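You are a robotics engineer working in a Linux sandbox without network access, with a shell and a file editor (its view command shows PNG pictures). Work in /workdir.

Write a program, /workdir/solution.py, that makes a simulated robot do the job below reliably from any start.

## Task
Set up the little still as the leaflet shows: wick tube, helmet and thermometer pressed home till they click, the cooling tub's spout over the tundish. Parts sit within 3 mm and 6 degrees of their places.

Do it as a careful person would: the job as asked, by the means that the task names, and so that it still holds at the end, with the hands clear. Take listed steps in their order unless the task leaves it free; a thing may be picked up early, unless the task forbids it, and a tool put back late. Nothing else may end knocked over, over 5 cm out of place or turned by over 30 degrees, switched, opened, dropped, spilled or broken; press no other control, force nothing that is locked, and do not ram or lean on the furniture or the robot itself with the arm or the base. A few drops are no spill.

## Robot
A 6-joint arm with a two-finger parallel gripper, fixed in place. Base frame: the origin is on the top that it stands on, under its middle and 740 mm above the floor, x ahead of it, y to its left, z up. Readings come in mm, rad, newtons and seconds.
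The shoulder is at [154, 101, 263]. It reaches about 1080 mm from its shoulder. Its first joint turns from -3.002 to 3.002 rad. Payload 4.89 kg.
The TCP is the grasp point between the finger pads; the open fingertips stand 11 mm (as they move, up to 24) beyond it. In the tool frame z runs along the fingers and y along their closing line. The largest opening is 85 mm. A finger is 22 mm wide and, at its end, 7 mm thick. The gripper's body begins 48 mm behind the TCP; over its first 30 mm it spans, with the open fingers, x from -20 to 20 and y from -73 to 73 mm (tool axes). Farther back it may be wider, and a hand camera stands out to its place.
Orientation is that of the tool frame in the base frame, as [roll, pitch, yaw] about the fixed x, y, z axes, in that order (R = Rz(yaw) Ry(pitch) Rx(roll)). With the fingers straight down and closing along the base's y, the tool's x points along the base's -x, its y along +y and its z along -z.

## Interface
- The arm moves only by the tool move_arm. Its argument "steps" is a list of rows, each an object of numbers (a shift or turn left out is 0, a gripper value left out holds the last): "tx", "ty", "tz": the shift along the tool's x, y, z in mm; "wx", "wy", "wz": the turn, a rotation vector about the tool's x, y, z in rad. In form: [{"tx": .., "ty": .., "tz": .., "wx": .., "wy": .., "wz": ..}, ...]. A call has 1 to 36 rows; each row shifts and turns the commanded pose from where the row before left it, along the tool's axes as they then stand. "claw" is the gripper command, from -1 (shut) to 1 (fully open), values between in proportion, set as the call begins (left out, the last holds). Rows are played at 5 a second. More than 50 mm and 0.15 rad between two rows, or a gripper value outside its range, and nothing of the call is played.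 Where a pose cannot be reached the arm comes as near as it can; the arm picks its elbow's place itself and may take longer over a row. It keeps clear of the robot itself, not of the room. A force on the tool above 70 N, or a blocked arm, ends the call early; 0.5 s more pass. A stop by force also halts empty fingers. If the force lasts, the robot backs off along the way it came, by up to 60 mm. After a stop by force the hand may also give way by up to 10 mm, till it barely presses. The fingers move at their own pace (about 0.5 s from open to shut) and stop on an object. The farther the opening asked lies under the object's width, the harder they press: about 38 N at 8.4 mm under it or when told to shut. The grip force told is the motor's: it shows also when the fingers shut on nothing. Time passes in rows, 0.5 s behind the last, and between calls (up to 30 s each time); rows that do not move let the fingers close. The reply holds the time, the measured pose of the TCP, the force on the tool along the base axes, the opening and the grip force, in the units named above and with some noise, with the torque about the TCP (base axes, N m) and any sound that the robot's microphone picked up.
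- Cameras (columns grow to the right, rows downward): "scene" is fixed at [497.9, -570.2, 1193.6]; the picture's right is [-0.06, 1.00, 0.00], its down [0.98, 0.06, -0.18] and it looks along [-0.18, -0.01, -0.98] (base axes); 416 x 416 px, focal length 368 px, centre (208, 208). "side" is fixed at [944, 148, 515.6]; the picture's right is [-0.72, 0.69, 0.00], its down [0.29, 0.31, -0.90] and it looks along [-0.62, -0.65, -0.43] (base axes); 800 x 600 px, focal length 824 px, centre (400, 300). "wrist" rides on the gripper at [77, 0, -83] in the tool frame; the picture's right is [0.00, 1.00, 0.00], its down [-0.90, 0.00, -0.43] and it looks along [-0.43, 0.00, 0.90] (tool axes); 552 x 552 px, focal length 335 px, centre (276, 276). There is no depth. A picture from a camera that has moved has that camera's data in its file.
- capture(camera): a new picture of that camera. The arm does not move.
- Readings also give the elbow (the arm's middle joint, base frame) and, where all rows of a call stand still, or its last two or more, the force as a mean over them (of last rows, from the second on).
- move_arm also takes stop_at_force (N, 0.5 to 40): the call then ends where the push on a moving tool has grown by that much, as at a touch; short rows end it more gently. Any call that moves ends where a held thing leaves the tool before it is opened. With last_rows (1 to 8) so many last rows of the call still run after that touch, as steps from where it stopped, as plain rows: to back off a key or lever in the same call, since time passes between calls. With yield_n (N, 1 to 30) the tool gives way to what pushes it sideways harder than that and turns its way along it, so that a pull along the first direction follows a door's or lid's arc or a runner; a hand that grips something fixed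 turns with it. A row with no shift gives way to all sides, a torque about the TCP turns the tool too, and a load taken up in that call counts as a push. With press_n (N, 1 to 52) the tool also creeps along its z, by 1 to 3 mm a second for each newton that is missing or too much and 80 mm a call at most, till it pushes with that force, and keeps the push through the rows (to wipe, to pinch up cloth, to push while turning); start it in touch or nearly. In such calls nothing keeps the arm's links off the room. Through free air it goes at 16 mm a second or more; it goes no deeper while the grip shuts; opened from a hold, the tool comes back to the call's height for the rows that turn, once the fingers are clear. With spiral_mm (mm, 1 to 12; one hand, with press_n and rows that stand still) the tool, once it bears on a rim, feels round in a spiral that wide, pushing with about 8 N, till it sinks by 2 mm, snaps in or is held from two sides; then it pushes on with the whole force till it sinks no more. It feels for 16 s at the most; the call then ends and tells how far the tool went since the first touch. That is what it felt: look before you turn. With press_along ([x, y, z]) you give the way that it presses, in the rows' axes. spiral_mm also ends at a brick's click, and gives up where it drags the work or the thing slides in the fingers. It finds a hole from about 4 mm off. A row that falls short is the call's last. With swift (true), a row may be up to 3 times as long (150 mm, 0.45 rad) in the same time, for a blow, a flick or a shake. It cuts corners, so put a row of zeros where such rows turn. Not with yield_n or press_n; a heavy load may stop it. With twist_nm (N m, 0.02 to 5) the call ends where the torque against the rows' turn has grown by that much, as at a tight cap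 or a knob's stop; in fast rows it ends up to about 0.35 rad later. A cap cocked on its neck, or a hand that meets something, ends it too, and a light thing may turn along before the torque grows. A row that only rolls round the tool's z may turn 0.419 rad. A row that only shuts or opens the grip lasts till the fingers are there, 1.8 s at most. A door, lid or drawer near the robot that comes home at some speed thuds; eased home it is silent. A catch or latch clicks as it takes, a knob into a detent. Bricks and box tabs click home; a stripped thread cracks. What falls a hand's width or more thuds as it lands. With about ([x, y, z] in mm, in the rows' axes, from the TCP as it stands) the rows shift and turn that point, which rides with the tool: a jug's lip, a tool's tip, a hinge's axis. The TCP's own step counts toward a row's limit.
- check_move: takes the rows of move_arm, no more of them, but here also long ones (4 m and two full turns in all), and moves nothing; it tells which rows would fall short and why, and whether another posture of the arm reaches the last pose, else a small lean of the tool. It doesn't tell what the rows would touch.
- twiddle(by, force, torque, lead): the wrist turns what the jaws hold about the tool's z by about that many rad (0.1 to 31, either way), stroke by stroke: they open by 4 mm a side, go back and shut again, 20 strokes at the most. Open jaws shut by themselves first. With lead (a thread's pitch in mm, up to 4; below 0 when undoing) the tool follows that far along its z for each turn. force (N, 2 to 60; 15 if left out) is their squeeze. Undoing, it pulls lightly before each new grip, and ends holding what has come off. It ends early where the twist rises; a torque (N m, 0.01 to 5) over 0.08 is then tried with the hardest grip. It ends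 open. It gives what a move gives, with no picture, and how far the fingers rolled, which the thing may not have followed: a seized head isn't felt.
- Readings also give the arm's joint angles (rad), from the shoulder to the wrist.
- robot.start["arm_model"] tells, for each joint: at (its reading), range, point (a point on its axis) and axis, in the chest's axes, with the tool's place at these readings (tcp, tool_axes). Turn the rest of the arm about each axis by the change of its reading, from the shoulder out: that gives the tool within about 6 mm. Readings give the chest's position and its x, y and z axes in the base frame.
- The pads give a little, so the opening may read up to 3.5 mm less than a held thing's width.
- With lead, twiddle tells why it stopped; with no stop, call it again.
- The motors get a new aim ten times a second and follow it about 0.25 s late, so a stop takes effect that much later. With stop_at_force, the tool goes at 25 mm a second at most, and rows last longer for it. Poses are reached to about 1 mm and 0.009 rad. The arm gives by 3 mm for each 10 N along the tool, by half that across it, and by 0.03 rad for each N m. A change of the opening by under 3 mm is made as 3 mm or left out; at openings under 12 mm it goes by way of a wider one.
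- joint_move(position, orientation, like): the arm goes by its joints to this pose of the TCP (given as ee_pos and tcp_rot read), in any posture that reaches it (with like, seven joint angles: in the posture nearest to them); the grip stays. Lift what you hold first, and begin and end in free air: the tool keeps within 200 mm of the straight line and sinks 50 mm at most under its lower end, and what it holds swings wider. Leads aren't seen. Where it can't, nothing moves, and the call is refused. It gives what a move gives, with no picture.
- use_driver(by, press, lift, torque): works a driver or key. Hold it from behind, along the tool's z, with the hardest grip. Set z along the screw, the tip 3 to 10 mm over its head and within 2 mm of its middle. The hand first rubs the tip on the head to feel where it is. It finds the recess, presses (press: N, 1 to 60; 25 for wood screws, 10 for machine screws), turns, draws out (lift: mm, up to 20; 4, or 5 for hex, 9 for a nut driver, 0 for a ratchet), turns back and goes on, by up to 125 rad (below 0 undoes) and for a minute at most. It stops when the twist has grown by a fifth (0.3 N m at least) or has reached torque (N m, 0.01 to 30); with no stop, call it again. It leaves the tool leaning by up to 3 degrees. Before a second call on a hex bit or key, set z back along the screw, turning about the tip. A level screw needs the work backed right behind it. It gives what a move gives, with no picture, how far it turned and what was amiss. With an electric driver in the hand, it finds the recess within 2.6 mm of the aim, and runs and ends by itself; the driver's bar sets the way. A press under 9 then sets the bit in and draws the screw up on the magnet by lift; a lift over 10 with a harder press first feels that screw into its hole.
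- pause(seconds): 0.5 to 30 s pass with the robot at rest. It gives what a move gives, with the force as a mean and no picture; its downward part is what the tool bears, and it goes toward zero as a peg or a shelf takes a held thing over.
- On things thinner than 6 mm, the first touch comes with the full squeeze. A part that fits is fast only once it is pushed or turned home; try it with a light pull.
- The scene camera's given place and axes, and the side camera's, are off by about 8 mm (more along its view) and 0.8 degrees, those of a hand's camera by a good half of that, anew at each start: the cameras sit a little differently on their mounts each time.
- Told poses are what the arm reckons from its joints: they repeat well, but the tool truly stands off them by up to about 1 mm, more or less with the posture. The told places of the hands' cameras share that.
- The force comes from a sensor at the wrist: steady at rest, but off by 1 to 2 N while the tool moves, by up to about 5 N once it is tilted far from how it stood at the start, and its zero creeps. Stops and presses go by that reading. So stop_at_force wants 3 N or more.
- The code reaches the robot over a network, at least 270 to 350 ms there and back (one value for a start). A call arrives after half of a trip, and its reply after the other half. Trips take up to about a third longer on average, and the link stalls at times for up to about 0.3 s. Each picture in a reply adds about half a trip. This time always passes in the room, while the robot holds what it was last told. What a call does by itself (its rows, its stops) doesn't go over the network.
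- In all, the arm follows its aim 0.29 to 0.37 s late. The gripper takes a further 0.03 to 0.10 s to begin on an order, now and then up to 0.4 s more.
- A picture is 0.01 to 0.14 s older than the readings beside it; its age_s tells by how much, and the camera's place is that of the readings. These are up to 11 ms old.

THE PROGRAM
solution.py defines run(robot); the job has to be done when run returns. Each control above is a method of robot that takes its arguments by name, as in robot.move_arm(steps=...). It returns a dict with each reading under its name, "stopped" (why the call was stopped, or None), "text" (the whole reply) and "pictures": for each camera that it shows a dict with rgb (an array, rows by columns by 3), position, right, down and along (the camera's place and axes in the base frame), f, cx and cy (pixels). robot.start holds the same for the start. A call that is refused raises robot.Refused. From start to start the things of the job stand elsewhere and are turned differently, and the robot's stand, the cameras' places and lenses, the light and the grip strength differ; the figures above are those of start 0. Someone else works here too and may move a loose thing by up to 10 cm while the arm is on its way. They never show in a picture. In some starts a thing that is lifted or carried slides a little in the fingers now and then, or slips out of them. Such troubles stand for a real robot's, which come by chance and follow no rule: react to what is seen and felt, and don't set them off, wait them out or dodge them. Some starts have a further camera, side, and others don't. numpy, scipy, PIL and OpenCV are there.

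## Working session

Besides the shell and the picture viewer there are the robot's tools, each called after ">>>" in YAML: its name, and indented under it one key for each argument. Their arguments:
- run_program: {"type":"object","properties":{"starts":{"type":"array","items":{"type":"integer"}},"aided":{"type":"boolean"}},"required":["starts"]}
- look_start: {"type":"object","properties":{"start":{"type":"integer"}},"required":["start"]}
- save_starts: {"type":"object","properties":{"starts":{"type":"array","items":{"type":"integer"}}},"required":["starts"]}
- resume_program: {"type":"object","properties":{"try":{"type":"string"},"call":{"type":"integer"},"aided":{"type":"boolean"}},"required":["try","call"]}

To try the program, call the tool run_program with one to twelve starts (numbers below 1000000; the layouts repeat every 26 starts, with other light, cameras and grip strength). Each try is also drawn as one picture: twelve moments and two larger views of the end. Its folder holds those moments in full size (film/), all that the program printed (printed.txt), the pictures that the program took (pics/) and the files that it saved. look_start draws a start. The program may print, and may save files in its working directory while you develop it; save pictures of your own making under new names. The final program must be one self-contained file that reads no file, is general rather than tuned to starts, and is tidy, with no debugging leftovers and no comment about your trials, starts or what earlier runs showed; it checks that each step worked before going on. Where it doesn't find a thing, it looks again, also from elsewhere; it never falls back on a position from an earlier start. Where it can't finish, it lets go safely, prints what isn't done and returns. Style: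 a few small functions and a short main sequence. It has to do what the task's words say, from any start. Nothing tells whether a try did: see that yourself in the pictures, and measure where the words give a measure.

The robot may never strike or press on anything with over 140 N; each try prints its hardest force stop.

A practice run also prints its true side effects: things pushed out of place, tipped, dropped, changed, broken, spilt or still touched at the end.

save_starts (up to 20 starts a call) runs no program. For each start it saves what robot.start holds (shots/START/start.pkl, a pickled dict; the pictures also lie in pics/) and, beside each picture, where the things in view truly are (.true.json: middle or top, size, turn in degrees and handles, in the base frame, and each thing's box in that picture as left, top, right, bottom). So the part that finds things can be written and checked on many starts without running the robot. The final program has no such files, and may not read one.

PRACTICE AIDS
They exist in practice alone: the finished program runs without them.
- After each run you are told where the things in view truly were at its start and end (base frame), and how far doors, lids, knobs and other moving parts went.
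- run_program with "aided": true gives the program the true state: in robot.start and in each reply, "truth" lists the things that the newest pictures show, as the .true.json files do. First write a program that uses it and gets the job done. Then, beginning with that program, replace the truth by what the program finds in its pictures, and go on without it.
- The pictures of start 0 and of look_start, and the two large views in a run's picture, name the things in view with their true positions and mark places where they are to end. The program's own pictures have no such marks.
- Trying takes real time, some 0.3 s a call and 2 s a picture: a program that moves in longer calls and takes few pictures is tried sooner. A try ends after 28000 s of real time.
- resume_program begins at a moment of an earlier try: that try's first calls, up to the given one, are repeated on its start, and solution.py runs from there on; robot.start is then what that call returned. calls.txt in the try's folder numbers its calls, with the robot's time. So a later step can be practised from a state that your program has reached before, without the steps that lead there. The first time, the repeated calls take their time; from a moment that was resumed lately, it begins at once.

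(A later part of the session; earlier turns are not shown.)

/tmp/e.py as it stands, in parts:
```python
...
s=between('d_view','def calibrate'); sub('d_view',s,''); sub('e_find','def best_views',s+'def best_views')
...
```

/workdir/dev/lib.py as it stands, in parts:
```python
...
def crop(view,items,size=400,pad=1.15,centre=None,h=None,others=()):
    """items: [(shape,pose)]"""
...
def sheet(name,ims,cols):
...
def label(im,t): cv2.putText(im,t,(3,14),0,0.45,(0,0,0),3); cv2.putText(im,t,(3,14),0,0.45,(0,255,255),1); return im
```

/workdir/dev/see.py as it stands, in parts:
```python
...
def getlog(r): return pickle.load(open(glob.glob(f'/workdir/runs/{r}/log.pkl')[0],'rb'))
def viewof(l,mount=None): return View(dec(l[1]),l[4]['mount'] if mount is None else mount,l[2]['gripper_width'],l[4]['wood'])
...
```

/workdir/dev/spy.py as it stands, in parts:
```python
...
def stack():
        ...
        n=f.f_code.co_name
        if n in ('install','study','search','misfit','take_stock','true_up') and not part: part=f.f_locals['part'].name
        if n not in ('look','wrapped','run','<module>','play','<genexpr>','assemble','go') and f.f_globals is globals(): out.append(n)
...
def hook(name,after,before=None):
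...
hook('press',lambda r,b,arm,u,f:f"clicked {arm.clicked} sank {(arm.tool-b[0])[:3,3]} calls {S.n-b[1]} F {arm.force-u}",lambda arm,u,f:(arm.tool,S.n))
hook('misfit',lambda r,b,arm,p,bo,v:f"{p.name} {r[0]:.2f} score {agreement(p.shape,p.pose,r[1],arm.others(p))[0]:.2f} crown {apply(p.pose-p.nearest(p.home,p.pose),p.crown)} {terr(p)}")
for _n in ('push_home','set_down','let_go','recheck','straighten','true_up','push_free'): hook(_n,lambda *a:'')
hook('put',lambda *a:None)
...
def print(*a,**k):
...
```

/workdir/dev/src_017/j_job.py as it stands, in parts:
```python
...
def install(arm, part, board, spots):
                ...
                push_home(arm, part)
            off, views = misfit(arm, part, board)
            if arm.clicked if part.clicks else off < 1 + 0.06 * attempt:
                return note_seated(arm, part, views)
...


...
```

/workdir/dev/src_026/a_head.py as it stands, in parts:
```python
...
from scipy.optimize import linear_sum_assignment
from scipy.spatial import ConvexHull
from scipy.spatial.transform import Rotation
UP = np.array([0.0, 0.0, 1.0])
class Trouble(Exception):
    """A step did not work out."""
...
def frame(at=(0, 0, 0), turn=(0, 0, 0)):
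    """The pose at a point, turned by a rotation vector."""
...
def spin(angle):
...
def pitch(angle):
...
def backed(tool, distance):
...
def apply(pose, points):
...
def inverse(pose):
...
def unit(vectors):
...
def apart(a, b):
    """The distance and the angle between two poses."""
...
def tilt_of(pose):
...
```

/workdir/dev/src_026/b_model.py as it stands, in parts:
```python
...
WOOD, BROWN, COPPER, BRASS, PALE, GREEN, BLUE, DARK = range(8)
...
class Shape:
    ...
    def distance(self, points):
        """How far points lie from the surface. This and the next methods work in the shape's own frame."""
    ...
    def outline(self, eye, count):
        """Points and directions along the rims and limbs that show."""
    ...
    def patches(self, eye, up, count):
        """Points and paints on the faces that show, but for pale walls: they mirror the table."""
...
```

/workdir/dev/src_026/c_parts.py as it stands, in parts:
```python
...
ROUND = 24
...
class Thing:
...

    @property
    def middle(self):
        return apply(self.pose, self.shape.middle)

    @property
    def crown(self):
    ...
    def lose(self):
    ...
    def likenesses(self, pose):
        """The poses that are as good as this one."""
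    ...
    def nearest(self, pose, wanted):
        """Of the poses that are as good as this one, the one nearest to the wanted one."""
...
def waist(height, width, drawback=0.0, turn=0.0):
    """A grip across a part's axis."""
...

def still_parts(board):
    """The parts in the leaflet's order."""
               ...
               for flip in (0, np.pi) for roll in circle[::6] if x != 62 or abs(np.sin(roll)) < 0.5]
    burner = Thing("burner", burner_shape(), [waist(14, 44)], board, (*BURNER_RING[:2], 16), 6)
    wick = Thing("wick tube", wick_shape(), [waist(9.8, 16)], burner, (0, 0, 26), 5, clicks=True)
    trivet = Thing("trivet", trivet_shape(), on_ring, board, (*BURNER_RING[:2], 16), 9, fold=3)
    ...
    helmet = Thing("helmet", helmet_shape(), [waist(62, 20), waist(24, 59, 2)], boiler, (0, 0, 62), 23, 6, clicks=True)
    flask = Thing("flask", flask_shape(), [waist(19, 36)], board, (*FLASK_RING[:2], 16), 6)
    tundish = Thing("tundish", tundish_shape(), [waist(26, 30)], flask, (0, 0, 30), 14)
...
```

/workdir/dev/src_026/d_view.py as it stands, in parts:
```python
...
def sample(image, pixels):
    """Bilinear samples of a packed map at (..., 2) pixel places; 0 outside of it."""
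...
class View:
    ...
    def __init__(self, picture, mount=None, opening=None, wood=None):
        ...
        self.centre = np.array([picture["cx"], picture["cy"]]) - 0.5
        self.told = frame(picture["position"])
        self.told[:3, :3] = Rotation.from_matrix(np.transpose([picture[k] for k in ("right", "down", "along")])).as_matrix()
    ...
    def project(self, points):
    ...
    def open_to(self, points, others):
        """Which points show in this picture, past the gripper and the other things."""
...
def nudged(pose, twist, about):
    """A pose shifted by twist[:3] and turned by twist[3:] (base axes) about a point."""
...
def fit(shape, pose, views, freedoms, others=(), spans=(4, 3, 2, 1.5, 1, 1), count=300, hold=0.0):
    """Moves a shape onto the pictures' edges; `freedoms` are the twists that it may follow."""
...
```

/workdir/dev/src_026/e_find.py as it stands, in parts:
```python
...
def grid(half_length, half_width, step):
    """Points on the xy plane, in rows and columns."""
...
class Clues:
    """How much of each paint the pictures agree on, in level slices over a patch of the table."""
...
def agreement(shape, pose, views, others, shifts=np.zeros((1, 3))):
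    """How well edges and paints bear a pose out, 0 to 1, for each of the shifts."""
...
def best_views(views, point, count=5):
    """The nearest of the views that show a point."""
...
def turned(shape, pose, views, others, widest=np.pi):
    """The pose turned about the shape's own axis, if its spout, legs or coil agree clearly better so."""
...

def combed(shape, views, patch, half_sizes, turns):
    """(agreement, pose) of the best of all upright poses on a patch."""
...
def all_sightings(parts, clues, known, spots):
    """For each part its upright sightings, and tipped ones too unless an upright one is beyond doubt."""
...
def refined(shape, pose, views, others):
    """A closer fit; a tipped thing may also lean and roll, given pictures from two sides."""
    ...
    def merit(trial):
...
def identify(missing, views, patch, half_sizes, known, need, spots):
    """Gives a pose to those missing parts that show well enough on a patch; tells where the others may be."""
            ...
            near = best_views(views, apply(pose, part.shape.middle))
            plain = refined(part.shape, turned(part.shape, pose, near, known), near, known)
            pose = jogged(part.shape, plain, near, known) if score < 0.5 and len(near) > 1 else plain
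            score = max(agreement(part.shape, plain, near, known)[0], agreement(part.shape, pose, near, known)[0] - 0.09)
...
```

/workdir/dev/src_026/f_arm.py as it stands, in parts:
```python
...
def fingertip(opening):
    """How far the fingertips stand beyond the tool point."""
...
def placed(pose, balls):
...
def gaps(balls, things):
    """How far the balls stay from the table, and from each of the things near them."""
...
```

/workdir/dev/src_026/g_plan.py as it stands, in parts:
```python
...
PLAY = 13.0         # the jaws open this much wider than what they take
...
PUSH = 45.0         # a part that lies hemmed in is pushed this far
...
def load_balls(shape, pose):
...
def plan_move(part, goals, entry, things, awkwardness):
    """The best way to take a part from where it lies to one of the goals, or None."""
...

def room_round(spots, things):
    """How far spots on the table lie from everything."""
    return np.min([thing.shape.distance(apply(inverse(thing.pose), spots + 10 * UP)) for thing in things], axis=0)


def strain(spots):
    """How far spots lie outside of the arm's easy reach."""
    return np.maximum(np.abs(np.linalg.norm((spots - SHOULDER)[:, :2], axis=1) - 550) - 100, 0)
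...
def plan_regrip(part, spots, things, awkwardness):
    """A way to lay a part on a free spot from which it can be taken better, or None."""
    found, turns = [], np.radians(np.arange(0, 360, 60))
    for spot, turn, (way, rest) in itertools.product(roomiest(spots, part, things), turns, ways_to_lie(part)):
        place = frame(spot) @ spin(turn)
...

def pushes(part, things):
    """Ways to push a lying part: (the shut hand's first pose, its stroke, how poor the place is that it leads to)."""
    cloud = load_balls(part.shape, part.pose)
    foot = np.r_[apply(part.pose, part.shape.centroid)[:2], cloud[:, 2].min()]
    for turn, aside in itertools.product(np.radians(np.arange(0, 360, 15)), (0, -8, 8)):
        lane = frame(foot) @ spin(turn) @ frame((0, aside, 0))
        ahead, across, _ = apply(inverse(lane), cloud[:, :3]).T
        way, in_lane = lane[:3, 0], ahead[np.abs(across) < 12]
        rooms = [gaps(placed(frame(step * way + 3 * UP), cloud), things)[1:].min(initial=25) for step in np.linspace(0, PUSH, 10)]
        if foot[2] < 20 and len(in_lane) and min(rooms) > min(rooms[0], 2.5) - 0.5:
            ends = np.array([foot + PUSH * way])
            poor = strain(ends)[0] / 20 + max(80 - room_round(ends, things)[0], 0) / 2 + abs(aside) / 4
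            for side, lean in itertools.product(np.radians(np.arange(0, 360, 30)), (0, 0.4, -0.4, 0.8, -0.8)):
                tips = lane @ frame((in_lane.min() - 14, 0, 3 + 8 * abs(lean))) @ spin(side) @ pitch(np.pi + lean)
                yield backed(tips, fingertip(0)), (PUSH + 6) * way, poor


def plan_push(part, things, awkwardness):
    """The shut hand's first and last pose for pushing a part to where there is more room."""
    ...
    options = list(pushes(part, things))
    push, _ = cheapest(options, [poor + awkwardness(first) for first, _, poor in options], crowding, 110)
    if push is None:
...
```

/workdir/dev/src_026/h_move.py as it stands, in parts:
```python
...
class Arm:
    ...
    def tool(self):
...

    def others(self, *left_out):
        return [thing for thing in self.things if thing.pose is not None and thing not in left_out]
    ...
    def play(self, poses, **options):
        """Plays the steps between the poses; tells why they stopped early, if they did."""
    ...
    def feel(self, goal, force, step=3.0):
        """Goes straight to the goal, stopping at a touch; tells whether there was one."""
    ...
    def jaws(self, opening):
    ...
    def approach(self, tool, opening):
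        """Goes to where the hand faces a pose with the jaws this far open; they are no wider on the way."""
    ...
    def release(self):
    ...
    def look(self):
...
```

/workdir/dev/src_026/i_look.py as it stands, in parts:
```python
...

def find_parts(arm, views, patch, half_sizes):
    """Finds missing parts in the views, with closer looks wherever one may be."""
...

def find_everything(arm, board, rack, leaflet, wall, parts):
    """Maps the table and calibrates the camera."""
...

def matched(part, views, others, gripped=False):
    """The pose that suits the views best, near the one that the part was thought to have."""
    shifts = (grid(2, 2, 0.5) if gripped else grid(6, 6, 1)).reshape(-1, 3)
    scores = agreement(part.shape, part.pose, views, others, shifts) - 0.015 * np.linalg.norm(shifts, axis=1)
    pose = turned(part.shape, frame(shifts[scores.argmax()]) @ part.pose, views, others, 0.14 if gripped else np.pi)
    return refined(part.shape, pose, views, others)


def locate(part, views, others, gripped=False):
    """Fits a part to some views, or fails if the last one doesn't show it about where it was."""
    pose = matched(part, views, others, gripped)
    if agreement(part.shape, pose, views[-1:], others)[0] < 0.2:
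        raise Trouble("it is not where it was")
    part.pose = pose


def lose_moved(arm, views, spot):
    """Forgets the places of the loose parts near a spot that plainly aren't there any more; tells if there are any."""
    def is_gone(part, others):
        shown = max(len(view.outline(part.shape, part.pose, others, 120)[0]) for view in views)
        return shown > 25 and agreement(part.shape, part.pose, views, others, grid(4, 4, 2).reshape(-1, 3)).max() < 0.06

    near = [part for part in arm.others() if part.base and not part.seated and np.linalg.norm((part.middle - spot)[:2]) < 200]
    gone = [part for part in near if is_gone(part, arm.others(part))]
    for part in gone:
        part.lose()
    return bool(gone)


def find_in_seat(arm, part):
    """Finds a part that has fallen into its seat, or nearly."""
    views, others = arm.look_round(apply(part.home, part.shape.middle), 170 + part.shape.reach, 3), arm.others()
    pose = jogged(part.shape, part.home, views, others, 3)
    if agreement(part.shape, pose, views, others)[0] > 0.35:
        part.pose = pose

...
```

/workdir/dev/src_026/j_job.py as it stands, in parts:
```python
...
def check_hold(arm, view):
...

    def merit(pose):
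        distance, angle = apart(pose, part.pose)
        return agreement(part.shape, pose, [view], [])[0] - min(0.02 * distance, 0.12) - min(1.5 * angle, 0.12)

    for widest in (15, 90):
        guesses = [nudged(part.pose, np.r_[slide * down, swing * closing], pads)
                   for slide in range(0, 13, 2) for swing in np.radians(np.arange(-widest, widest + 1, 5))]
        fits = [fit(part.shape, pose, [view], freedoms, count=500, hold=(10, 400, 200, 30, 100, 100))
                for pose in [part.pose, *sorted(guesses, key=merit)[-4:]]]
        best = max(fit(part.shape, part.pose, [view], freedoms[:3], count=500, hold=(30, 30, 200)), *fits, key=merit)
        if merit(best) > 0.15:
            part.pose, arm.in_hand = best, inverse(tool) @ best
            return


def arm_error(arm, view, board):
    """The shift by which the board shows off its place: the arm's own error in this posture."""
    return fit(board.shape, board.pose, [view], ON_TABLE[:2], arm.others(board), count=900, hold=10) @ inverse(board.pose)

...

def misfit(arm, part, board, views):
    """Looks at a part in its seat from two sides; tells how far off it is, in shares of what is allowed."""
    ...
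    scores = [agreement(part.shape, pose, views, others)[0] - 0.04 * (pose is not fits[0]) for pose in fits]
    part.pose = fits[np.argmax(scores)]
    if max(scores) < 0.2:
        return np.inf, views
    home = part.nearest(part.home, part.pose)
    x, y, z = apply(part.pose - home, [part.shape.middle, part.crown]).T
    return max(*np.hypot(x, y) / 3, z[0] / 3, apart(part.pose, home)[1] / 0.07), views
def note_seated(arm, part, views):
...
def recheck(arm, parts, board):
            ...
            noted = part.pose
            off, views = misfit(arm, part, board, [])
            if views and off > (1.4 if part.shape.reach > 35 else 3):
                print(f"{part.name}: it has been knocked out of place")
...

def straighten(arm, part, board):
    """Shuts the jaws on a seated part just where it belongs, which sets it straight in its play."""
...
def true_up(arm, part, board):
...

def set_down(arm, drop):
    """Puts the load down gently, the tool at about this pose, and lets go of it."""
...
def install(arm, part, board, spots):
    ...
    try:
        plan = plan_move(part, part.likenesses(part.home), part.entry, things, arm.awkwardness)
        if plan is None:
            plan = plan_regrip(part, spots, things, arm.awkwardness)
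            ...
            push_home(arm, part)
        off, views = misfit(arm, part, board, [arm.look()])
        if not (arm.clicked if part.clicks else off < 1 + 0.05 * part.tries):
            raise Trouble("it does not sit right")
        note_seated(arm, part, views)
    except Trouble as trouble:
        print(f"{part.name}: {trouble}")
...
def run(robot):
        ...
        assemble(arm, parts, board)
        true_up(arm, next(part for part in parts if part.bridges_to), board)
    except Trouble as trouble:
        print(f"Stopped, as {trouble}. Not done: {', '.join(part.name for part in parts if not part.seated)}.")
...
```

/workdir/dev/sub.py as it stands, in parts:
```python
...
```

View /workdir/view/see.png

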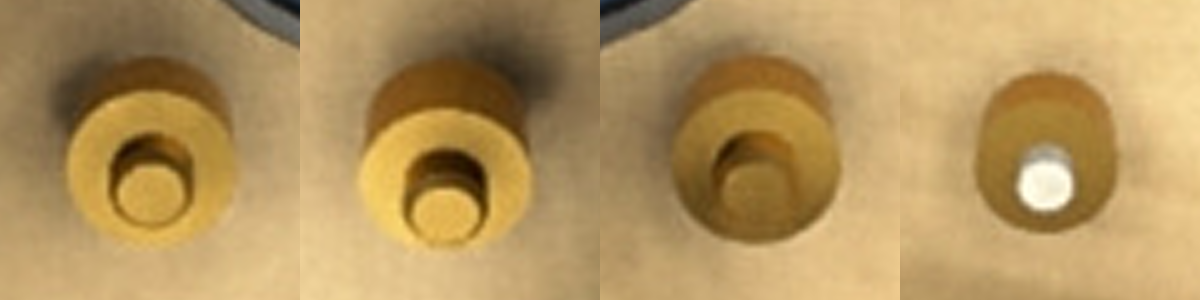

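```bash
cd /workdir; awk '/== worm/{c=1} /== swan/{c=0} c' runs/027_start121/trace.txt | grep -vE "misfit (tub|tundish)|recheck|let_go|jogged|find_nearby|sighted" | cut -c1-175 | sed 's/MOVE worm:lower<seat<put//' | head -64
```

```text
#394 == worm 844.6 try 0 err [-1.6 -0.6  0. ] tilt 0.0/0
#394   plan_move cost 4.2 w 20.4 lift 14 lean 15/15 at [ 124.3 -266.6   91.5]
#401   locate 0.50 moved [0.9 0.  0. ] err [-0.7 -0.6 -0. ] tilt 0.0/0
#407   locate 0.38 moved [-0.2  0.1  0. ] err [-0.9 -0.5 -0. ] tilt 0.0/0
#413   locate 0.34 moved [-1.3 -0.5  0. ] err [-1.2 -1.  -0. ] tilt 0.0/1
#414   take width 20.0 F [0.7 1.2 9.6]
#419   check_hold 0.18 d [-0.2 -0.1 -0.1] [ 0.  -0.1  0. ] err [ 0.8 -1.2 13.8] tilt 0.2/0
#425     ['press_n'] wrist_force: [0.7, -0.1, 11.3] | gripper_width: 19.6
#426     ['press_n', 'spiral_mm'] wrist_force: [0.3, 0.1, 1.0] | gripper_width: 0.0 | the tool went since the first touch: [0.9, -5.1, 3.1] | stopped i
#426   lower TROUBLE it slipped out of the fingers
#426   seat TROUBLE it slipped out of the fingers
#426   put TROUBLE it slipped out of the fingers
#426 PRINT worm: it slipped out of the fingers
#430    TRUTH MOVED worm [287.0, -319.0, 207.0] [293.0, -318.0, 138.0] 5
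#435   find_in_seat worm err [ 2.3 -1.6 -0.1] tilt 4.4/5 11s
#435   search worm err [ 2.3 -1.6 -0.1] tilt 4.4/5 11s
#460   study worm err [ 4.  -1.1  0.8] tilt 4.7/5
#460 == worm 1023.8 try 1 err [ 4.  -1.1  0.8] tilt 4.7/5
#460   plan_move cost 4.9 w 20.4 lift 59 lean 5/0 at [ 294.7 -315.8  188.8]
#465   locate 0.29 moved [ 0.4 -0.1  0. ] err [ 4.4 -1.2  0.8] tilt 4.7/5
#471   locate TROUBLE it is not where it was
#471   take TROUBLE it is not where it was
#471 PRINT worm: it is not where it was
#509   study worm err [ 4.  -1.4  0.8] tilt 4.7/5
#509 == worm 1149.7 try 2 err [ 4.  -1.4  0.8] tilt 4.7/5
#509   plan_move cost 5.8 w 20.4 lift 59 lean 5/0 at [ 294.7 -316.1  188.8]
#514   locate 0.36 moved [ 0.3 -0.   0. ] err [ 4.3 -1.4  0.8] tilt 4.7/5
#520   locate TROUBLE it is not where it was
#520   take TROUBLE it is not where it was
#520 PRINT worm: it is not where it was
#560   study worm err [ 4.2 -1.4  0.8] tilt 4.7/5
#560 == worm 1290.3 try 3 err [ 4.2 -1.4  0.8] tilt 4.7/5
#560   plan_move cost 8.2 w 20.4 lift 59 lean 5/0 at [ 294.8 -315.9  190.8]
#568   locate 0.31 moved [-0.2  0.1  0. ] err [ 4.  -1.2  0.8] tilt 4.7/5
#574   locate 0.22 moved [ 0.1 -0.1  0. ] err [ 4.1 -1.3  0.8] tilt 4.7/5
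#580   locate TROUBLE it is not where it was
#581   take width 19.6 F [-0.2 -0.1 -1.3]
#583   check_hold 0.18 d [-0.1  0.  -0. ] [0. 0. 0.] err [ 4.5 -1.3  0.5] tilt 0.6/7
#589     ['press_n'] wrist_force: [0.3, -0.1, -0.7] | gripper_width: 19.6
#590     ['press_n', 'spiral_mm'] wrist_force: [-0.2, 0.1, 0.6] | gripper_width: 19.2 | the tool went since the first touch: [3.2, -1.0, -29.0] | stopp
#590   lower False [ 3.7 -1.2  9.4] F [ 0.  -0.4  2.3]
#590   seat False [ 3.7 -1.2  9.4] F [ 0.  -0.4  2.3]
#593   check_hold 0.11 d [0. 0. 0.] [0. 0. 0.] err [ 6.  -1.5 -0. ] tilt 0.3/10
#599     ['press_n'] wrist_force: [1.4, 0.5, 10.6] | gripper_width: 19.2
#600     ['press_n', 'spiral_mm'] wrist_force: [0.3, -0.1, 0.9] | gripper_width: 19.2 | the tool went since the first touch: [1.8, 0.0, -42.9] | stoppe
#600   lower False [ 2.  -0.6  9. ] F [0.2 0.  2.3]
#600   seat False [ 2.  -0.6  9. ] F [0.2 0.  2.3]
#603   check_hold 0.07 d [0. 0. 0.] [0. 0. 0.] err [ 6.3 -2.1 -1.4] tilt 0.0/12
#609     ['press_n'] wrist_force: [1.7, 1.4, 10.7] | gripper_width: 19.2
#610     ['press_n', 'spiral_mm'] wrist_force: [-0.2, 0.4, 1.1] | gripper_width: 19.2 | the tool went since the first touch: [3.1, -4.4, -42.7] | stopp
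#610   lower False [ 3.3 -5.   8.6] F [-0.6  0.6  2.7]
#610   seat False [ 3.3 -5.   8.6] F [-0.6  0.6  2.7]
#613   check_hold 0.08 d [0. 0. 0.] [0. 0. 0.] err [ 6.5 -1.5 -1. ] tilt 0.0/11
#619     ['press_n'] wrist_force: [2.2, 1.7, 12.1] | gripper_width: 19.2
#620     ['press_n', 'spiral_mm'] wrist_force: [-0.1, 0.5, 0.2] | gripper_width: 19.2 | the tool went since the first touch: [1.3, -0.9, -42.4] | stopp
#620   lower False [ 2.5 -2.2  8.1] F [-0.5 -0.1  1.2]
#620   seat False [ 2.5 -2.2  8.1] F [-0.5 -0.1  1.2]
#621   put TROUBLE it does not go into its seat
#621 PRINT worm: it does not go into its seat
#627   set_down 
#630    TRUTH MOVED worm [282.0, -318.0, 222.0] [292.0, -320.0, 147.0] 11
#663   study worm err [ 2.7 -4.7  0.8] tilt 5.6/11
#663 == worm 1553.2 try 4 err [ 2.7 -4.7  0.8] tilt 5.6/11
#663   plan_move cost 8.8 w 20.4 lift 59 lean 6/0 at [ 299.5 -323.8  197.7]
```

```bash
cd /workdir; for r in 027_start124 027_start112 026_start101; do echo "-- $r"; awk '/== worm/{c=1} /== swan/{c=0} c' runs/$r/trace.txt | grep -E "== worm|plan_move|check_hold|lower |seat |misfit worm|PRINT|locate" | cut -c1-150; done; grep -E "misfit tub|PRINT tub" runs/027_start124/trace.txt | head -3
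```

```text
-- 027_start124
#478 == worm 1032.4 try 0 err [-0.5  1.3  0. ] tilt 0.0/0
#478   plan_move cost 2.7 w 20.4 lift 14 lean 0/0 at [ 357.5 -324.7   92.1]
#483   locate 0.32 moved [ 0.3 -0.2  0. ] err [-0.2  1.1  0. ] tilt 0.0/0
#489   locate 0.43 moved [ 0.1 -0.2  0. ] err [-0.2  0.9  0. ] tilt 0.0/0
#492   locate 0.39 moved [0.5 0.6 0. ] err [0.3 0.4 0. ] tilt 0.0/0
#497   check_hold 0.42 d [-0.   0.  -0.1] [0. 0. 0.] err [ 0.5  0.3 -0.8] tilt 0.4/0
#502   lower True [-0.2 -0.3 -0.1] F [-0.3  0.4  1.4]
#507   seat True [ 0.  -0.1 -0.1] F [-1.3 -0.3  5.6]
#512   misfit worm 1.77 score 0.36 crown [ 5.2  1.  -0. ] err [-0.5 -0.3  0.1] tilt 4.3/4
#512 PRINT worm: it does not sit right
#552 == worm 1195.6 try 1 err [-0.5 -0.1  0.1] tilt 4.3/4
#552   plan_move cost 6.1 w 20.4 lift 59 lean 4/0 at [ 295.1 -416.7  190.1]
#557   locate 0.27 moved [ 0. -0.  0.] err [-0.5 -0.1  0.1] tilt 4.3/4
#563   locate TROUBLE it is not where it was
#563 PRINT worm: it is not where it was
#604 == worm 1325.6 try 2 err [-0.5 -0.3  0.1] tilt 4.3/4
#604   plan_move cost 7.5 w 20.4 lift 59 lean 4/0 at [ 295.2 -416.8  190.1]
#609   locate 0.28 moved [-0.2 -0.1  0. ] err [-0.7 -0.4  0.1] tilt 4.3/4
#615   locate 0.27 moved [0.3 0.1 0. ] err [-0.4 -0.2  0.1] tilt 4.3/4
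#621   locate 0.25 moved [-0.8  0.3  0. ] err [-1.2  0.1  0.1] tilt 4.3/3
#624   check_hold 0.38 d [-0.1 -0.  -0.1] [0. 0. 0.] err [-0.1  0.  -0.2] tilt 0.5/1
#629   lower True [-0.2 -0.2 -0. ] F [-0.1  0.   2.1]
#635   seat True [-0.   0.1 -0. ] F [-1.  -0.8  4.3]
#641   misfit worm 0.55 score 0.39 crown [0.1 1.6 0.2] err [-0.9 -0.5  0.2] tilt 1.4/0
#641 PRINT worm: in place
-- 027_start112
#438 == worm 979.8 try 0 err [-0.4  0.9  0.5] tilt 90.1/90
#438   plan_move cost 11.4 w 20.4 lift 8 lean 45/45 at [ 303.3 -181.3   42. ]
#443   locate 0.49 moved [ 0.2 -0.4  0. ] err [-0.3  0.5  0.5] tilt 90.1/90
#449   locate 0.57 moved [ 0.   0.2 -0.1] err [-0.2  0.7  0.4] tilt 90.1/90
#455   locate 0.57 moved [-0.2 -0.1  0. ] err [0.6 0.7 0.4] tilt 90.1/90
#462   check_hold 0.33 d [-0.1 -0.  -0. ] [0. 0. 0.] err [ 2.7  0.9 -0.3] tilt 0.5/4
#467   lower True [ 0.5 -0.1 -0.1] F [0.1 0.1 2.6]
#472   seat True [ 0.5 -0.3 -0.1] F [ 1.3 -0.6  3.5]
#478   misfit worm 2.57 score 0.40 crown [-4.5 -6.3  0.2] err [2.2 1.1 0.4] tilt 5.9/5
#478 PRINT worm: it does not sit right
#519 == worm 1176.3 try 1 err [1.5 1.  0.3] tilt 5.6/5
#519   plan_move cost 5.3 w 20.4 lift 59 lean 6/0 at [ 286.  -376.5  190.2]
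#524   locate 0.37 moved [0.  0.2 0. ] err [1.5 1.2 0.3] tilt 5.6/5
#530   locate 0.35 moved [-0.1  0.2  0. ] err [1.4 1.4 0.3] tilt 5.6/5
#536   locate 0.22 moved [-0.4  0.1  0. ] err [1.  1.4 0.3] tilt 5.6/5
#540   check_hold 0.24 d [-0.1  0.  -0. ] [0. 0. 0.] err [ 1.4 -1.4  0.2] tilt 0.3/1
#545   lower True [-0.  -0.7  2.7] F [-0.2  0.6  1.3]
#551   seat True [-0.4  0.2  3.1] F [ 0.3 -1.6  3.5]
#556   misfit worm 0.85 score 0.35 crown [-2.5  0.7  0.3] err [ 2.7 -0.2  0.3] tilt 2.6/0
#556 PRINT worm: in place
-- 026_start101
#428 == worm 871.1 try 0 err [-0.8  1.1  0. ] tilt 0.0/0
#428   plan_move cost 2.9 w 20.4 lift 14 lean 0/0 at [ 136.2 -342.9   92.1]
#434   locate 0.38 moved [ 0.3 -0.1  0. ] err [-0.4  1.   0. ] tilt 0.0/0
#440   locate 0.37 moved [ 0.  -0.2  0. ] err [-0.4  0.8  0. ] tilt 0.0/0
#446   locate 0.36 moved [0.1 0.6 0. ] err [-0.3  0.5  0. ] tilt 0.0/0
#451   check_hold 0.31 d [-0. -0. -0.] [0. 0. 0.] err [-0.   1.2 -0.3] tilt 0.0/0
#456   lower True [ 0.8  0.4 -0.1] F [-0.6  0.9 -0.2]
#461   seat True [ 0.3  0.2 -0.1] F [1.4 1.3 4.7]
#466   misfit worm 1.65 score 0.35 crown [ 4.  -2.9 -0.1] err [-1.8 -0.3 -0.1] tilt 3.2/3
#466 PRINT worm: it does not sit right
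#504 == worm 1041.7 try 1 err [-1.1  0.5  0. ] tilt 3.1/3
#504   plan_move cost 5.0 w 20.4 lift 59 lean 3/0 at [ 294.2 -371.9  188.1]
#509   locate 0.38 moved [0.1 0.2 0. ] err [-1.   0.7  0. ] tilt 3.1/3
#515   locate 0.26 moved [-0.   0.2  0. ] err [-1.   0.9  0. ] tilt 3.1/3
#521   locate TROUBLE it is not where it was
#526   check_hold 0.32 d [ 0.1 -0.   0. ] [0. 0. 0.] err [-0.1 -0.8 -0.7] tilt 0.3/0
#531   lower True [-0.1  0.5 -0.2] F [0.5 0.6 1.7]
#537   seat True [-0.   0.7 -0.2] F [-0.8  1.3  3.7]
#542   misfit worm 0.41 score 0.34 crown [0.  1.2 0.1] err [-0.4 -0.5  0.1] tilt 1.4/0
#542 PRINT worm: in place
#424   misfit tub 1.29 score 0.65 crown [-0.3  0.5  0.1] err [-1.3  0.9  0. ] tilt 0.1/0 yaw -0.2
#424 PRINT tub: it does not sit right
#478   misfit tub 0.24 score 0.65 crown [0.2 0.1 0.7] err [-0.6  1.3  0.7] tilt 0.6/0 yaw -0.0
```

```bash
cd /workdir; export OMP_NUM_THREADS=1 OPENBLAS_NUM_THREADS=1; cat > /tmp/t3.py <<'E'
exec(open('/workdir/dev/world.py').read())
ims=[]
for r,name,ns in [('027_start113','wick tube',(129,)),('027_start124','worm',(563,)),('027_start121','worm',(419,471,583,593)),('027_start109','wick tube',(134,183))]:
    L=getlog(r)
    for n in ns:
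        l=at(L,max(x[4]['n'] for x in L if x[4]['n']<=n)); p=P[name]; v=viewof(l); oth=[o for o in T if o.pose is not None and o is not p]
        a=agreement(p.shape,p.pose,[v],oth)[0]
        ims.append(label(crop(v,[(p.shape,p.pose)],320,pad=1.3 if name=='worm' else 4.5,others=oth),f'{r[9:]} {n} {a:.2f}'))
sheet('see',ims,4)
E
python /tmp/t3.py
```

```text
(no output)
```

View /workdir/view/see.png

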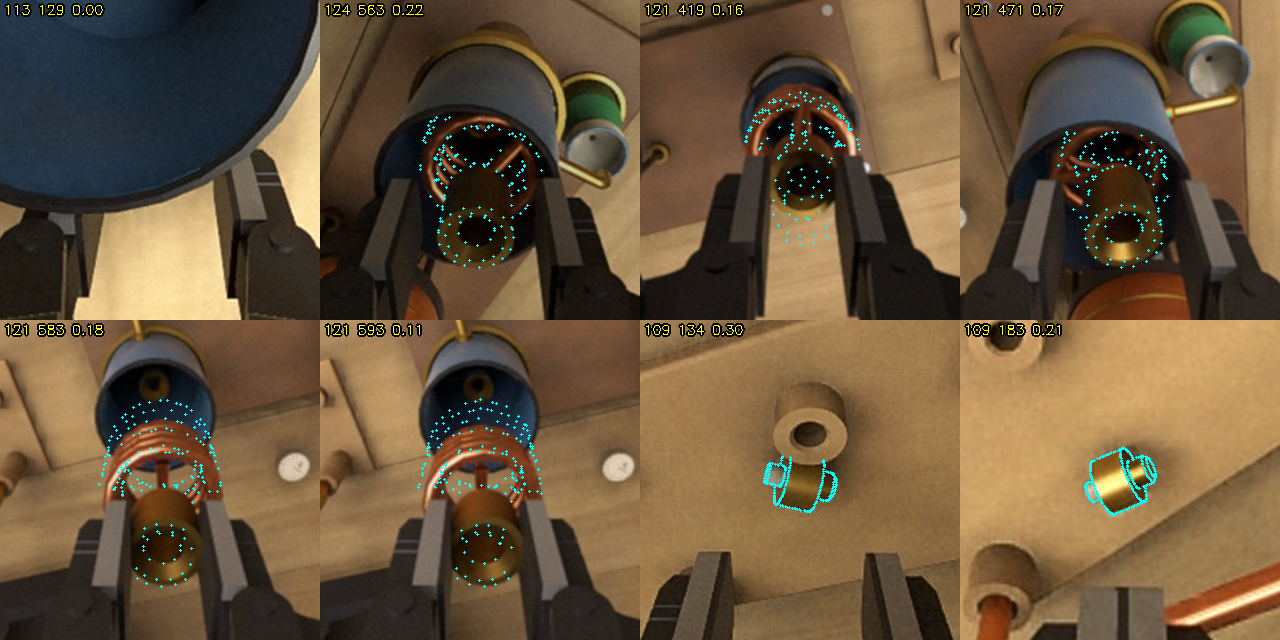

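```bash
cd /workdir; export OMP_NUM_THREADS=1 OPENBLAS_NUM_THREADS=1; python - <<'E'
exec(open('dev/sub.py').read())
sub('e_find','def combed(','''def upended(shape, pose, views, others):
    """The pose end over end, if the shape is much alike both ways and its rarer paint shows clearly better so."""
    flip = frame(shape.middle) @ pitch(np.pi) @ frame(-shape.middle)
    if shape.distance(apply(flip, shape.cloud)).max() > 2.5:
        return pose
    main, gain = np.bincount(shape.cloud_paints).argmax(), 0.0
    for view, (sign, trial) in itertools.product(views, ((-1, pose), (1, pose @ flip))):
        points, paints = view.patches(shape, trial, others, 400)
        if len(points):
            shown = sample(view.paints, view.project(points)[None])[0]
            gain += sign * np.sum(shown[np.arange(len(points)), paints] - shown[:, main])
    return pose @ flip if gain > 5 * len(views) else pose


def combed(''',
'''            plain = refined(part.shape, turned(part.shape, pose, near, known), near, known)
''','''            pose = upended(part.shape, turned(part.shape, pose, near, known), near, known)
            plain = refined(part.shape, pose, near, known)
''')
sub('i_look', between('i_look','def matched','def find_in_seat'), '''def matched(part, views, others, gripped=False):
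    """The pose that suits the views best, near the one that the part was thought to have."""
    shifts = (grid(2, 2, 0.5) if gripped else grid(6, 6, 1)).reshape(-1, 3)
    scores = agreement(part.shape, part.pose, views, others, shifts) - 0.015 * np.linalg.norm(shifts, axis=1)
    pose = turned(part.shape, frame(shifts[scores.argmax()]) @ part.pose, views, others, 0.14 if gripped else np.pi)
    return refined(part.shape, pose if gripped else upended(part.shape, pose, views, others), views, others)


def should_show(part, views, others):
    """Whether enough of a part's place is open to one of the views to judge by."""
    return any(len(view.outline(part.shape, part.pose, others, 120)[0]) > 25 for view in views)


def locate(part, views, others, gripped=False):
    """Fits a part to some views, or fails if the last one should show it about where it was and doesn't."""
    if should_show(part, views[-1:], others):
        pose = matched(part, views, others, gripped)
        if agreement(part.shape, pose, views[-1:], others)[0] < (0.2 if gripped else 0.15):
            raise Trouble("it is not where it was")
        part.pose = pose


def lose_moved(arm, views, spot):
    """Forgets the places of the loose parts near a spot that plainly aren't there any more; tells if there are any."""
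    def is_gone(part, others):
        shifts = grid(4, 4, 2).reshape(-1, 3)
        return should_show(part, views, others) and agreement(part.shape, part.pose, views, others, shifts).max() < 0.06

    gone = [part for part in arm.loose if np.linalg.norm((part.middle - spot)[:2]) < 200 and is_gone(part, arm.others(part))]
    for part in gone:
        part.lose()
    return bool(gone)


''',
between('i_look','def find_parts','def find_everything'), '''def in_dispute(arm, views):
    """The loose parts in whose places a missing one shows well, too."""
    def has_rival(part):
        near, others = best_views(views, part.middle), arm.others(part)
        clues = Clues(near, frame(part.middle * (1, 1, 0)), (30, 30), 3, others)
        return near and any(found and found[0][0] > 0.42 for found in all_sightings(arm.missing, clues, others, 1).values())

    return [part for part in arm.loose if arm.missing and has_rival(part)]


def look_closer(arm, spot):
    """Finds whichever missing parts lie at a spot, from close by."""
    reach = max(part.shape.reach for part in arm.missing)
    arm.floor = min(OVER_PARTS, 40 + 2 * reach)
    with suppress(Trouble):
        near = arm.look_round(spot, min(145 + 2 * reach, 300), 3)
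        identify(arm.missing, near, frame(spot * (1, 1, 0)), (20 + reach, 20 + reach), arm.others(), 0.28, 2)


def find_parts(arm, views, patch, half_sizes):
    """Finds missing parts in the views, with closer looks wherever one may be or may have been taken for another."""
    identify(arm.missing, views, patch, half_sizes, arm.others(), 0.5, 4)
    identify(arm.missing, views, patch, half_sizes, arm.others(), 0.45, 10)
    for part in in_dispute(arm, views):
        part.lose()
        look_closer(arm, part.lost_at)
    visited, visits = [], 4 + len(arm.missing)
    for hunch in identify(arm.missing, views, patch, half_sizes, arm.others(), 0.45, 10):
        if arm.missing and len(visited) < visits and all(np.linalg.norm(hunch - place) > 35 for place in visited):
            visited.append(hunch)
            look_closer(arm, hunch)


''')
sub('h_move','''    def others(self''','''    @property
    def loose(self):
        return [thing for thing in self.others() if thing.base and not thing.seated]

    def others(self''')
E
cat > /tmp/t4.py <<'E'
exec(open('/workdir/dev/world.py').read())
p=P['wick tube']; shape=p.shape; flip = frame(shape.middle) @ pitch(np.pi) @ frame(-shape.middle); main=BRASS
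print([(q.name,q.shape.distance(apply(frame(q.shape.middle)@pitch(np.pi)@frame(-q.shape.middle),q.shape.cloud)).max().round(1)) for q in parts])
def gain(pose,views,others):
    g=0
    for view, (sign, trial) in itertools.product(views, ((-1, pose), (1, pose @ flip))):
        points, paints = view.patches(shape, trial, others, 400)
        if len(points):
            shown = sample(view.paints, view.project(points)[None])[0]
            g += sign * np.sum(shown[np.arange(len(points)), paints] - shown[:, main])
    return round(float(g/len(views)))
for d in sorted(glob.glob('/workdir/runs/02[1267]_*')+glob.glob('/workdir/runs/019_*')):
    r=d.split('/')[-1]; L=getlog(r); out=[]
    l0=next(l for l in L if l[0].startswith('burner')); at(L,l0[4]['n']); oth=[o for o in T if o.pose is not None and o is not p]
    c=[l for l in L if 'survey' in l[0] and l[4]['n']<l0[4]['n']][:10]
    c=sorted(c,key=lambda l:np.linalg.norm(l[1]['position']-p.middle))[:3]
    out.append(('survey',gain(p.pose,best_views([viewof(l,l0[4]['mount']) for l in c],p.middle),oth)))
    for l in [l for l in L if l[0].startswith('wick') and (l[0].endswith('take') or 'study' in l[0])][:8]:
        at(L,l[4]['n']); t=tru(l,p)
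        if t and p.pose is not None: out.append((round(np.degrees(tilt_of(p.pose))),t['tilt'],gain(p.pose,[viewof(l)],[o for o in T if o.pose is not None and o is not p])))
    print(r,*[':'.join(map(str,o)) for o in out],flush=True)
E
timeout 570 python /tmp/t4.py
```

```text
[('burner', 8.9), ('wick tube', 1.4), ('trivet', 44.3), ('boiler', 22.0), ('sieve', 15.6), ('helmet', 18.0), ('flask', 13.9), ('tundish', 12.4), ('tub', 33.7), ('worm', 12.0), ('swan neck', 49.2), ('thermometer', 12.0)]
019_start1 survey:-14 0:0:-17 0:0:-16 0:0:-12
019_start17 survey:-15 0:0:-16 0:0:-12 0:1:2
019_start18 survey:-18 0:0:-18 0:0:-7 0:0:0
019_start2 survey:-15 0:0:-18 0:0:-1 0:0:2
019_start20 survey:-16 0:0:-18 0:0:-18 0:1:-12
019_start25 survey:-10 0:0:-15 0:0:-16 0:0:0
019_start38 survey:-16 0:0:-13 0:0:-14 0:0:3
019_start52 survey:-11 0:0:-5 0:90:0 0:90:-1 0:90:0 0:90:0
019_start9 survey:-9 0:0:-18 0:0:-6 0:0:-15 0:0:-17 0:0:-18 0:0:-14 0:0:-16 0:0:-12
021_start84 survey:-16 0:0:-7 0:0:-16 0:0:0
021_start88 survey:-25 90:90:-38 90:90:-22 90:90:-25 89:90:-34 89:90:-20 89:90:-38 89:90:-21 89:90:-24
022_start100 survey:-16 0:0:-18 0:0:-17 0:0:-14
022_start101 survey:-12 0:0:-17 0:0:-19 0:0:-10
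022_start81 survey:-10 0:0:-18 0:0:-16 0:0:-13
022_start82 survey:-12 0:0:-14 0:0:-12 0:0:-6
022_start86 survey:-19 0:0:-19 0:141:0 141:141:-28 141:141:-19 141:141:-41 141:141:-28 141:141:-31 140:90:11
022_start90 survey:-18 0:0:-18 0:0:-13 0:0:1
022_start92 survey:-16 0:0:-13 0:0:-13 0:0:-5
022_start93 survey:-15 0:0:-19 0:0:-19 0:0:-7
022_start97 survey:-16 0:0:-18 0:0:-6 0:0:2
026_start101 survey:-10 0:0:-18 0:0:-18 0:1:-10
026_start97 survey:-16 0:0:-18 0:0:-3 0:0:1
027_start108 survey:-10 0:0:-18 0:0:-17 0:0:-3
027_start109 survey:-12 0:0:-15 0:90:0 89:90:-33 89:90:-16 89:90:-22 90:90:-20 90:90:-21 90:90:-19
027_start111 survey:-18 0:0:-19 0:0:-17 0:0:-8
027_start112 survey:-8 0:0:-19 0:0:-19 0:0:-16
027_start113 survey:-13 0:0:-15 0:180:0 0:180:18 0:180:18 0:180:19 0:180:18 0:180:18
027_start114 survey:-25 89:90:-35 89:90:-20 89:90:-21 89:90:-22 89:90:-14 89:90:-15 49:47:-33 49:47:-19
027_start121 survey:-18 0:0:-18 0:0:-16 0:0:1
027_start124 survey:-14 0:0:-17 0:0:-18 0:1:-8
027_start128 survey:-15 0:0:-7 0:0:-8 0:0:1
```

```bash
cd /workdir; export OMP_NUM_THREADS=1 OPENBLAS_NUM_THREADS=1; python - <<'E'
exec(open('dev/sub.py').read())
sub('e_find','gain > 5 * len(views)','gain > 7 * len(views)')
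sub('c_parts','''def still_parts(board):''','''def ends(length, drawback=6.0):
    """A grip along a part's axis."""
    return frame((0, 0, length / 2), (np.pi / 2, 0, 0)), length, drawback


def still_parts(board):''',
'[waist(14, 44)]','[waist(14, 44), ends(31)]','[waist(9.8, 16)]','[waist(9.8, 16), ends(19)]','[waist(19, 36)]','[waist(19, 36), ends(44)]')
sub('a_head','from scipy.spatial import ConvexHull','from scipy.spatial import ConvexHull, KDTree')
sub('g_plan', between('g_plan','def room_round','def strain'), '''def room_round(spots, things):
    """How far spots lie, seen from above, from all that stands higher than they do."""
    points = np.vstack([apply(thing.pose, thing.shape.cloud) for thing in things])
    return KDTree(points[points[:, 2] > spots[:, 2].max() + 1.5, :2]).query(spots[:, :2])[0]


''',
between('g_plan','def pushes','def plan_push'), '''def pushes(part, things):
    """Ways to push a lying part: (the shut hand's first pose, its stroke, how poor the place is that it leads to)."""
    cloud, turns = load_balls(part.shape, part.pose), np.radians(np.arange(0, 360, 15))
    foot = np.r_[apply(part.pose, part.shape.centroid)[:2], cloud[:, 2].min()]
    goals = foot + PUSH * np.c_[np.cos(turns), np.sin(turns), 0 * turns]
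    drawbacks = strain(goals) / 20 + np.maximum(60 - room_round(goals + 2 * UP, things), 0)
    for (turn, drawback), aside in itertools.product(zip(turns, drawbacks), (0, -8, 8)):
        lane = frame(foot) @ spin(turn) @ frame((0, aside, 0))
        ahead, across, _ = apply(inverse(lane), cloud[:, :3]).T
        way, in_lane = lane[:3, 0], ahead[np.abs(across) < 12]
        rooms = [gaps(placed(frame(step * way + 3 * UP), cloud), things)[1:].min(initial=25) for step in np.linspace(0, PUSH, 10)]
        if foot[2] < 20 and len(in_lane) and min(rooms) > min(rooms[0], 2.5) - 0.5:
            for side, lean in itertools.product(np.radians(np.arange(0, 360, 30)), (0, 0.4, -0.4, 0.8, -0.8)):
                tips = lane @ frame((in_lane.min() - 14, 0, 3 + 8 * abs(lean))) @ spin(side) @ pitch(np.pi + lean)
                yield backed(tips, fingertip(0)), (PUSH + 6) * way, drawback + abs(aside) / 4


''','crowding, 110)','crowding, 130)',
'''    found, turns = [], np.radians(np.arange(0, 360, 60))
''','''    if plan_move(part, part.likenesses(part.pose), 0, things, lambda tool: awkwardness(tool) / 2) is None:
        return None
    found, turns = [], np.radians(np.arange(0, 360, 60))
''')
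sub('j_job', between('j_job','    def merit(pose):','def arm_error'), '''    def merit(pose):
        distance, angle = apart(pose, part.pose)
        return agreement(part.shape, pose, [view], [])[0] * (1 - min(0.035 * distance, 0.2) - min(2.5 * angle, 0.2))

    best = fit(part.shape, part.pose, [view], freedoms[:3], count=500, hold=(30, 30, 200))
    for widest in (15, 90):
        guesses = [nudged(part.pose, np.r_[slide * down, swing * closing], pads)
                   for slide in range(0, 19, 2) for swing in np.radians(np.arange(-widest, widest + 1, 5))]
        fits = [fit(part.shape, pose, [view], freedoms, count=500, hold=(10, 400, 200, 30, 100, 100))
                for pose in [part.pose, *sorted(guesses, key=merit)[-4:]]]
        best = max(best, *fits, key=merit)
        if merit(best) > 0.2:
            break
    if merit(best) > 0.14:
        part.pose, arm.in_hand = best, inverse(tool) @ best


''',
between('j_job','def straighten','def set_down'), '''def is_near_home(part):
    return not part.clicks and np.linalg.norm(part.middle - apply(part.home, part.shape.middle)) < 12


def leans(part):
    """Whether a part that doesn't latch stands in its seat, but aslant."""
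    x, y, z = (part.pose - part.home)[:3, 3]
    return not part.clicks and np.hypot(x, y) < 6 and z < 3 and tilt_of(part.pose) > 0.02


def straighten(arm, part, board):
    """Shuts the jaws on a leaning part just where it belongs, which sets it straight in its play."""
    lean, upright = unit(part.pose[:3, 2] * (1, 1, 0)), replace(part, pose=part.nearest(part.home, part.pose))

    def awkwardness(tool):
        return arm.awkwardness(tool) + 12 * part.shape.round_hold * (1 - abs(tool[:3, 1] @ lean))

    plan = plan_move(upright, part.likenesses(upright.pose), 0, arm.others(part), awkwardness)
    if plan:
        arm.approach(plan.pick, plan.width + 2 * PLAY)
        if not arm.feel(arm_error(arm, arm.look(), board) @ plan.pick, 6, 5):
            arm.jaws(0)
            arm.jaws(plan.width + PLAY)
        arm.release()


def sits_right(arm, part, board, views=()):
    """Notes a part as seated if it has clicked, or if it shows in its place, set straight first if need be."""
    off, views = misfit(arm, part, board, views)
    for allowed in (0.75, 0.9, 1, 1):
        if off > allowed and leans(part):
            straighten(arm, part, board)
            off, views = misfit(arm, part, board)
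    part.seated = arm.clicked if part.clicks else off < 1 + 0.05 * part.tries
    if part.seated:
        note_seated(arm, part, views)
    return part.seated


'''.replace('12 * part.shape.round_hold * (','12 * (part.fold == ROUND) * ('),
'def misfit(arm, part, board, views):','def misfit(arm, part, board, views=()):',
'''    part.pose = fits[np.argmax(scores)]
    if max(scores) < 0.2:
        return np.inf, views
''','''    if max(scores) < 0.2:
        return np.inf, views
    part.pose = fits[np.argmax(scores)]
''',
'off, views = misfit(arm, part, board, [])\n            if views','off, views = misfit(arm, part, board)\n            if views',
'''    try:
        plan = plan_move(part, part.likenesses(part.home), part.entry''','''    try:
        if is_near_home(part) and sits_right(arm, part, board):
            return True
        plan = plan_move(part, part.likenesses(part.home), part.entry''',
'''        off, views = misfit(arm, part, board, [arm.look()])
        if not (arm.clicked if part.clicks else off < 1 + 0.05 * part.tries):
            raise Trouble("it does not sit right")
        note_seated(arm, part, views)
''','''        if not sits_right(arm, part, board, [arm.look()]):
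            raise Trouble("it does not sit right")
''',
'''        true_up(arm, next(part for part in parts if part.bridges_to), board)
''','''        if not sits_right(arm, next(part for part in parts if part.bridges_to), board):
            raise Trouble("the swan neck does not stay straight")
''')
sub('/workdir/dev/spy.py',"'straighten','true_up','push_free'","'straighten','push_free'","'take_stock','true_up')","'take_stock','sits_right')","hook('misfit',lambda r,b,arm,p,bo,v:","hook('in_dispute',lambda r,b,*a:[p.name for p in r] or None)\nhook('misfit',lambda r,b,arm,p,*a:")
E
cat > /tmp/t5.py <<'E'
exec(open('/workdir/dev/world.py').read())
L=getlog('027_start108'); mount=next(l for l in L if l[4]['n']>35)[4]['mount']
V=[viewof(l,mount) for l in L if l[4]['n']<=34 and ('survey' in l[0] or 'circle' in l[0] or 'find_board' in l[0])]
l=at(L,next(l for l in L if l[4]['n']>35)[4]['n']); arm=armat(l); t0=time.time()
print([p.name for p in in_dispute(arm,V)],time.time()-t0)
spot=P['thermometer'].middle; P['thermometer'].lose()
c=[l for l in L if 35<l[4]['n']<283 and 'look_round' in l[0]]
c=sorted(c,key=lambda l:np.linalg.norm(l[1]['position']-spot))
near=[v for v in (viewof(l) for l in c[:14]) if v.open_to(spot[None],[])[0]][:3]; print([(v.pose[:3,3]-spot).round() for v in near])
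clues=Clues(near,frame(spot*(1,1,0)),(42,42),3,arm.others())
for p,f in all_sightings(arm.missing,clues,arm.others(),2).items(): print(p.name,[(s.round(2),round(np.degrees(tilt_of(po)))) for s,po in f[:3]])
L=getlog('027_start109')
for n in (134,183,924):
    l=at(L,max(x[4]['n'] for x in L if x[4]['n']<=n)); arm=armat(l); p=P['wick tube']; things=arm.others(p)
    places=[q.middle*(1,1,0) for q in parts]+[board.pose[:3,3]]
    spots = np.array([a + share * (b - a) for a, b in itertools.permutations(places, 2) for share in (0, 0.25, 0.5)])
    t0=time.time(); pl=plan_regrip(p,spots,things,arm.awkwardness)
    print(n,p.middle,pl and (round(pl.cost,1),pl.width,np.degrees(np.pi-tilt_of(pl.pick)).round(),pl.drop[:3,3]),round(time.time()-t0),flush=True)
    t0=time.time()
    try: a,b=plan_push(p,things,arm.awkwardness); print('  push',(b-a)[:3,3],np.degrees(np.pi-tilt_of(a)).round(),round(time.time()-t0),flush=True)
    except Trouble: print('  no push')
E
(timeout 570 python dev/ch.py 027_start121 027_start112 022_start97 017_start45 018_start24 027_start124 027_start111 > /tmp/ch.txt 2>&1 &); timeout 570 python /tmp/t5.py | sed 's/np.float64//g'; cat /tmp/ch.txt
```

```text
027_start121 worm d18.0 a0 e[ 0.6 -1.1 -4.3] t0/0 | worm d0.1 a0 e[ 4.5 -1.3  0.5] t1/7 | worm d13.5 a10 e[-0.   0.1  0.5] t10/10 | worm d13.6 a10 e[ 0.4 -0.4 -0.9] t10/12 | worm d13.4 a10 e[ 0.6  0.1 -0.6] t10/11 | worm d0.3 a0 e[ 3.  -3.7  0.9] t1/8 | worm d0.1 a0 e[ 2.9 -4.2  0.6] t0/9 | worm d0.1 a0 e[ 5.4 -6.  -1.3] t0/15 | worm d19.9 a15 e[-0.9  0.5  0.8] t15/14
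027_start112 tub d3.9 a0 e[-1.8  0.7 -3.7] t1/0 | worm d0.2 a0 e[ 2.7  0.9 -0.3] t0/4
022_start97 
017_start45 swan  d0.1 a0 e[ 2.3  1.9 -0.4] t1/6
018_start24 
027_start124 tub d0.2 a0 e[0.  0.7 2.4] t1/1
027_start111 worm d1.2 a0 e[0.4 0.1 0.6] t1/1
```

```bash
cd /workdir; export OMP_NUM_THREADS=1 OPENBLAS_NUM_THREADS=1; (python -u /tmp/t5.py > /tmp/t5.txt 2>&1 &); sleep 420; sed 's/np.float64//g' /tmp/t5.txt
```

```text
['thermometer'] 9.549889087677002
[array([ 14.,  19., 156.]), array([  9., -14., 176.]), array([ 21., -48., 170.])]
tundish [(0.76, 0)]
thermometer [(0.67, 0), (0.45, 48), (0.44, 48)]
```

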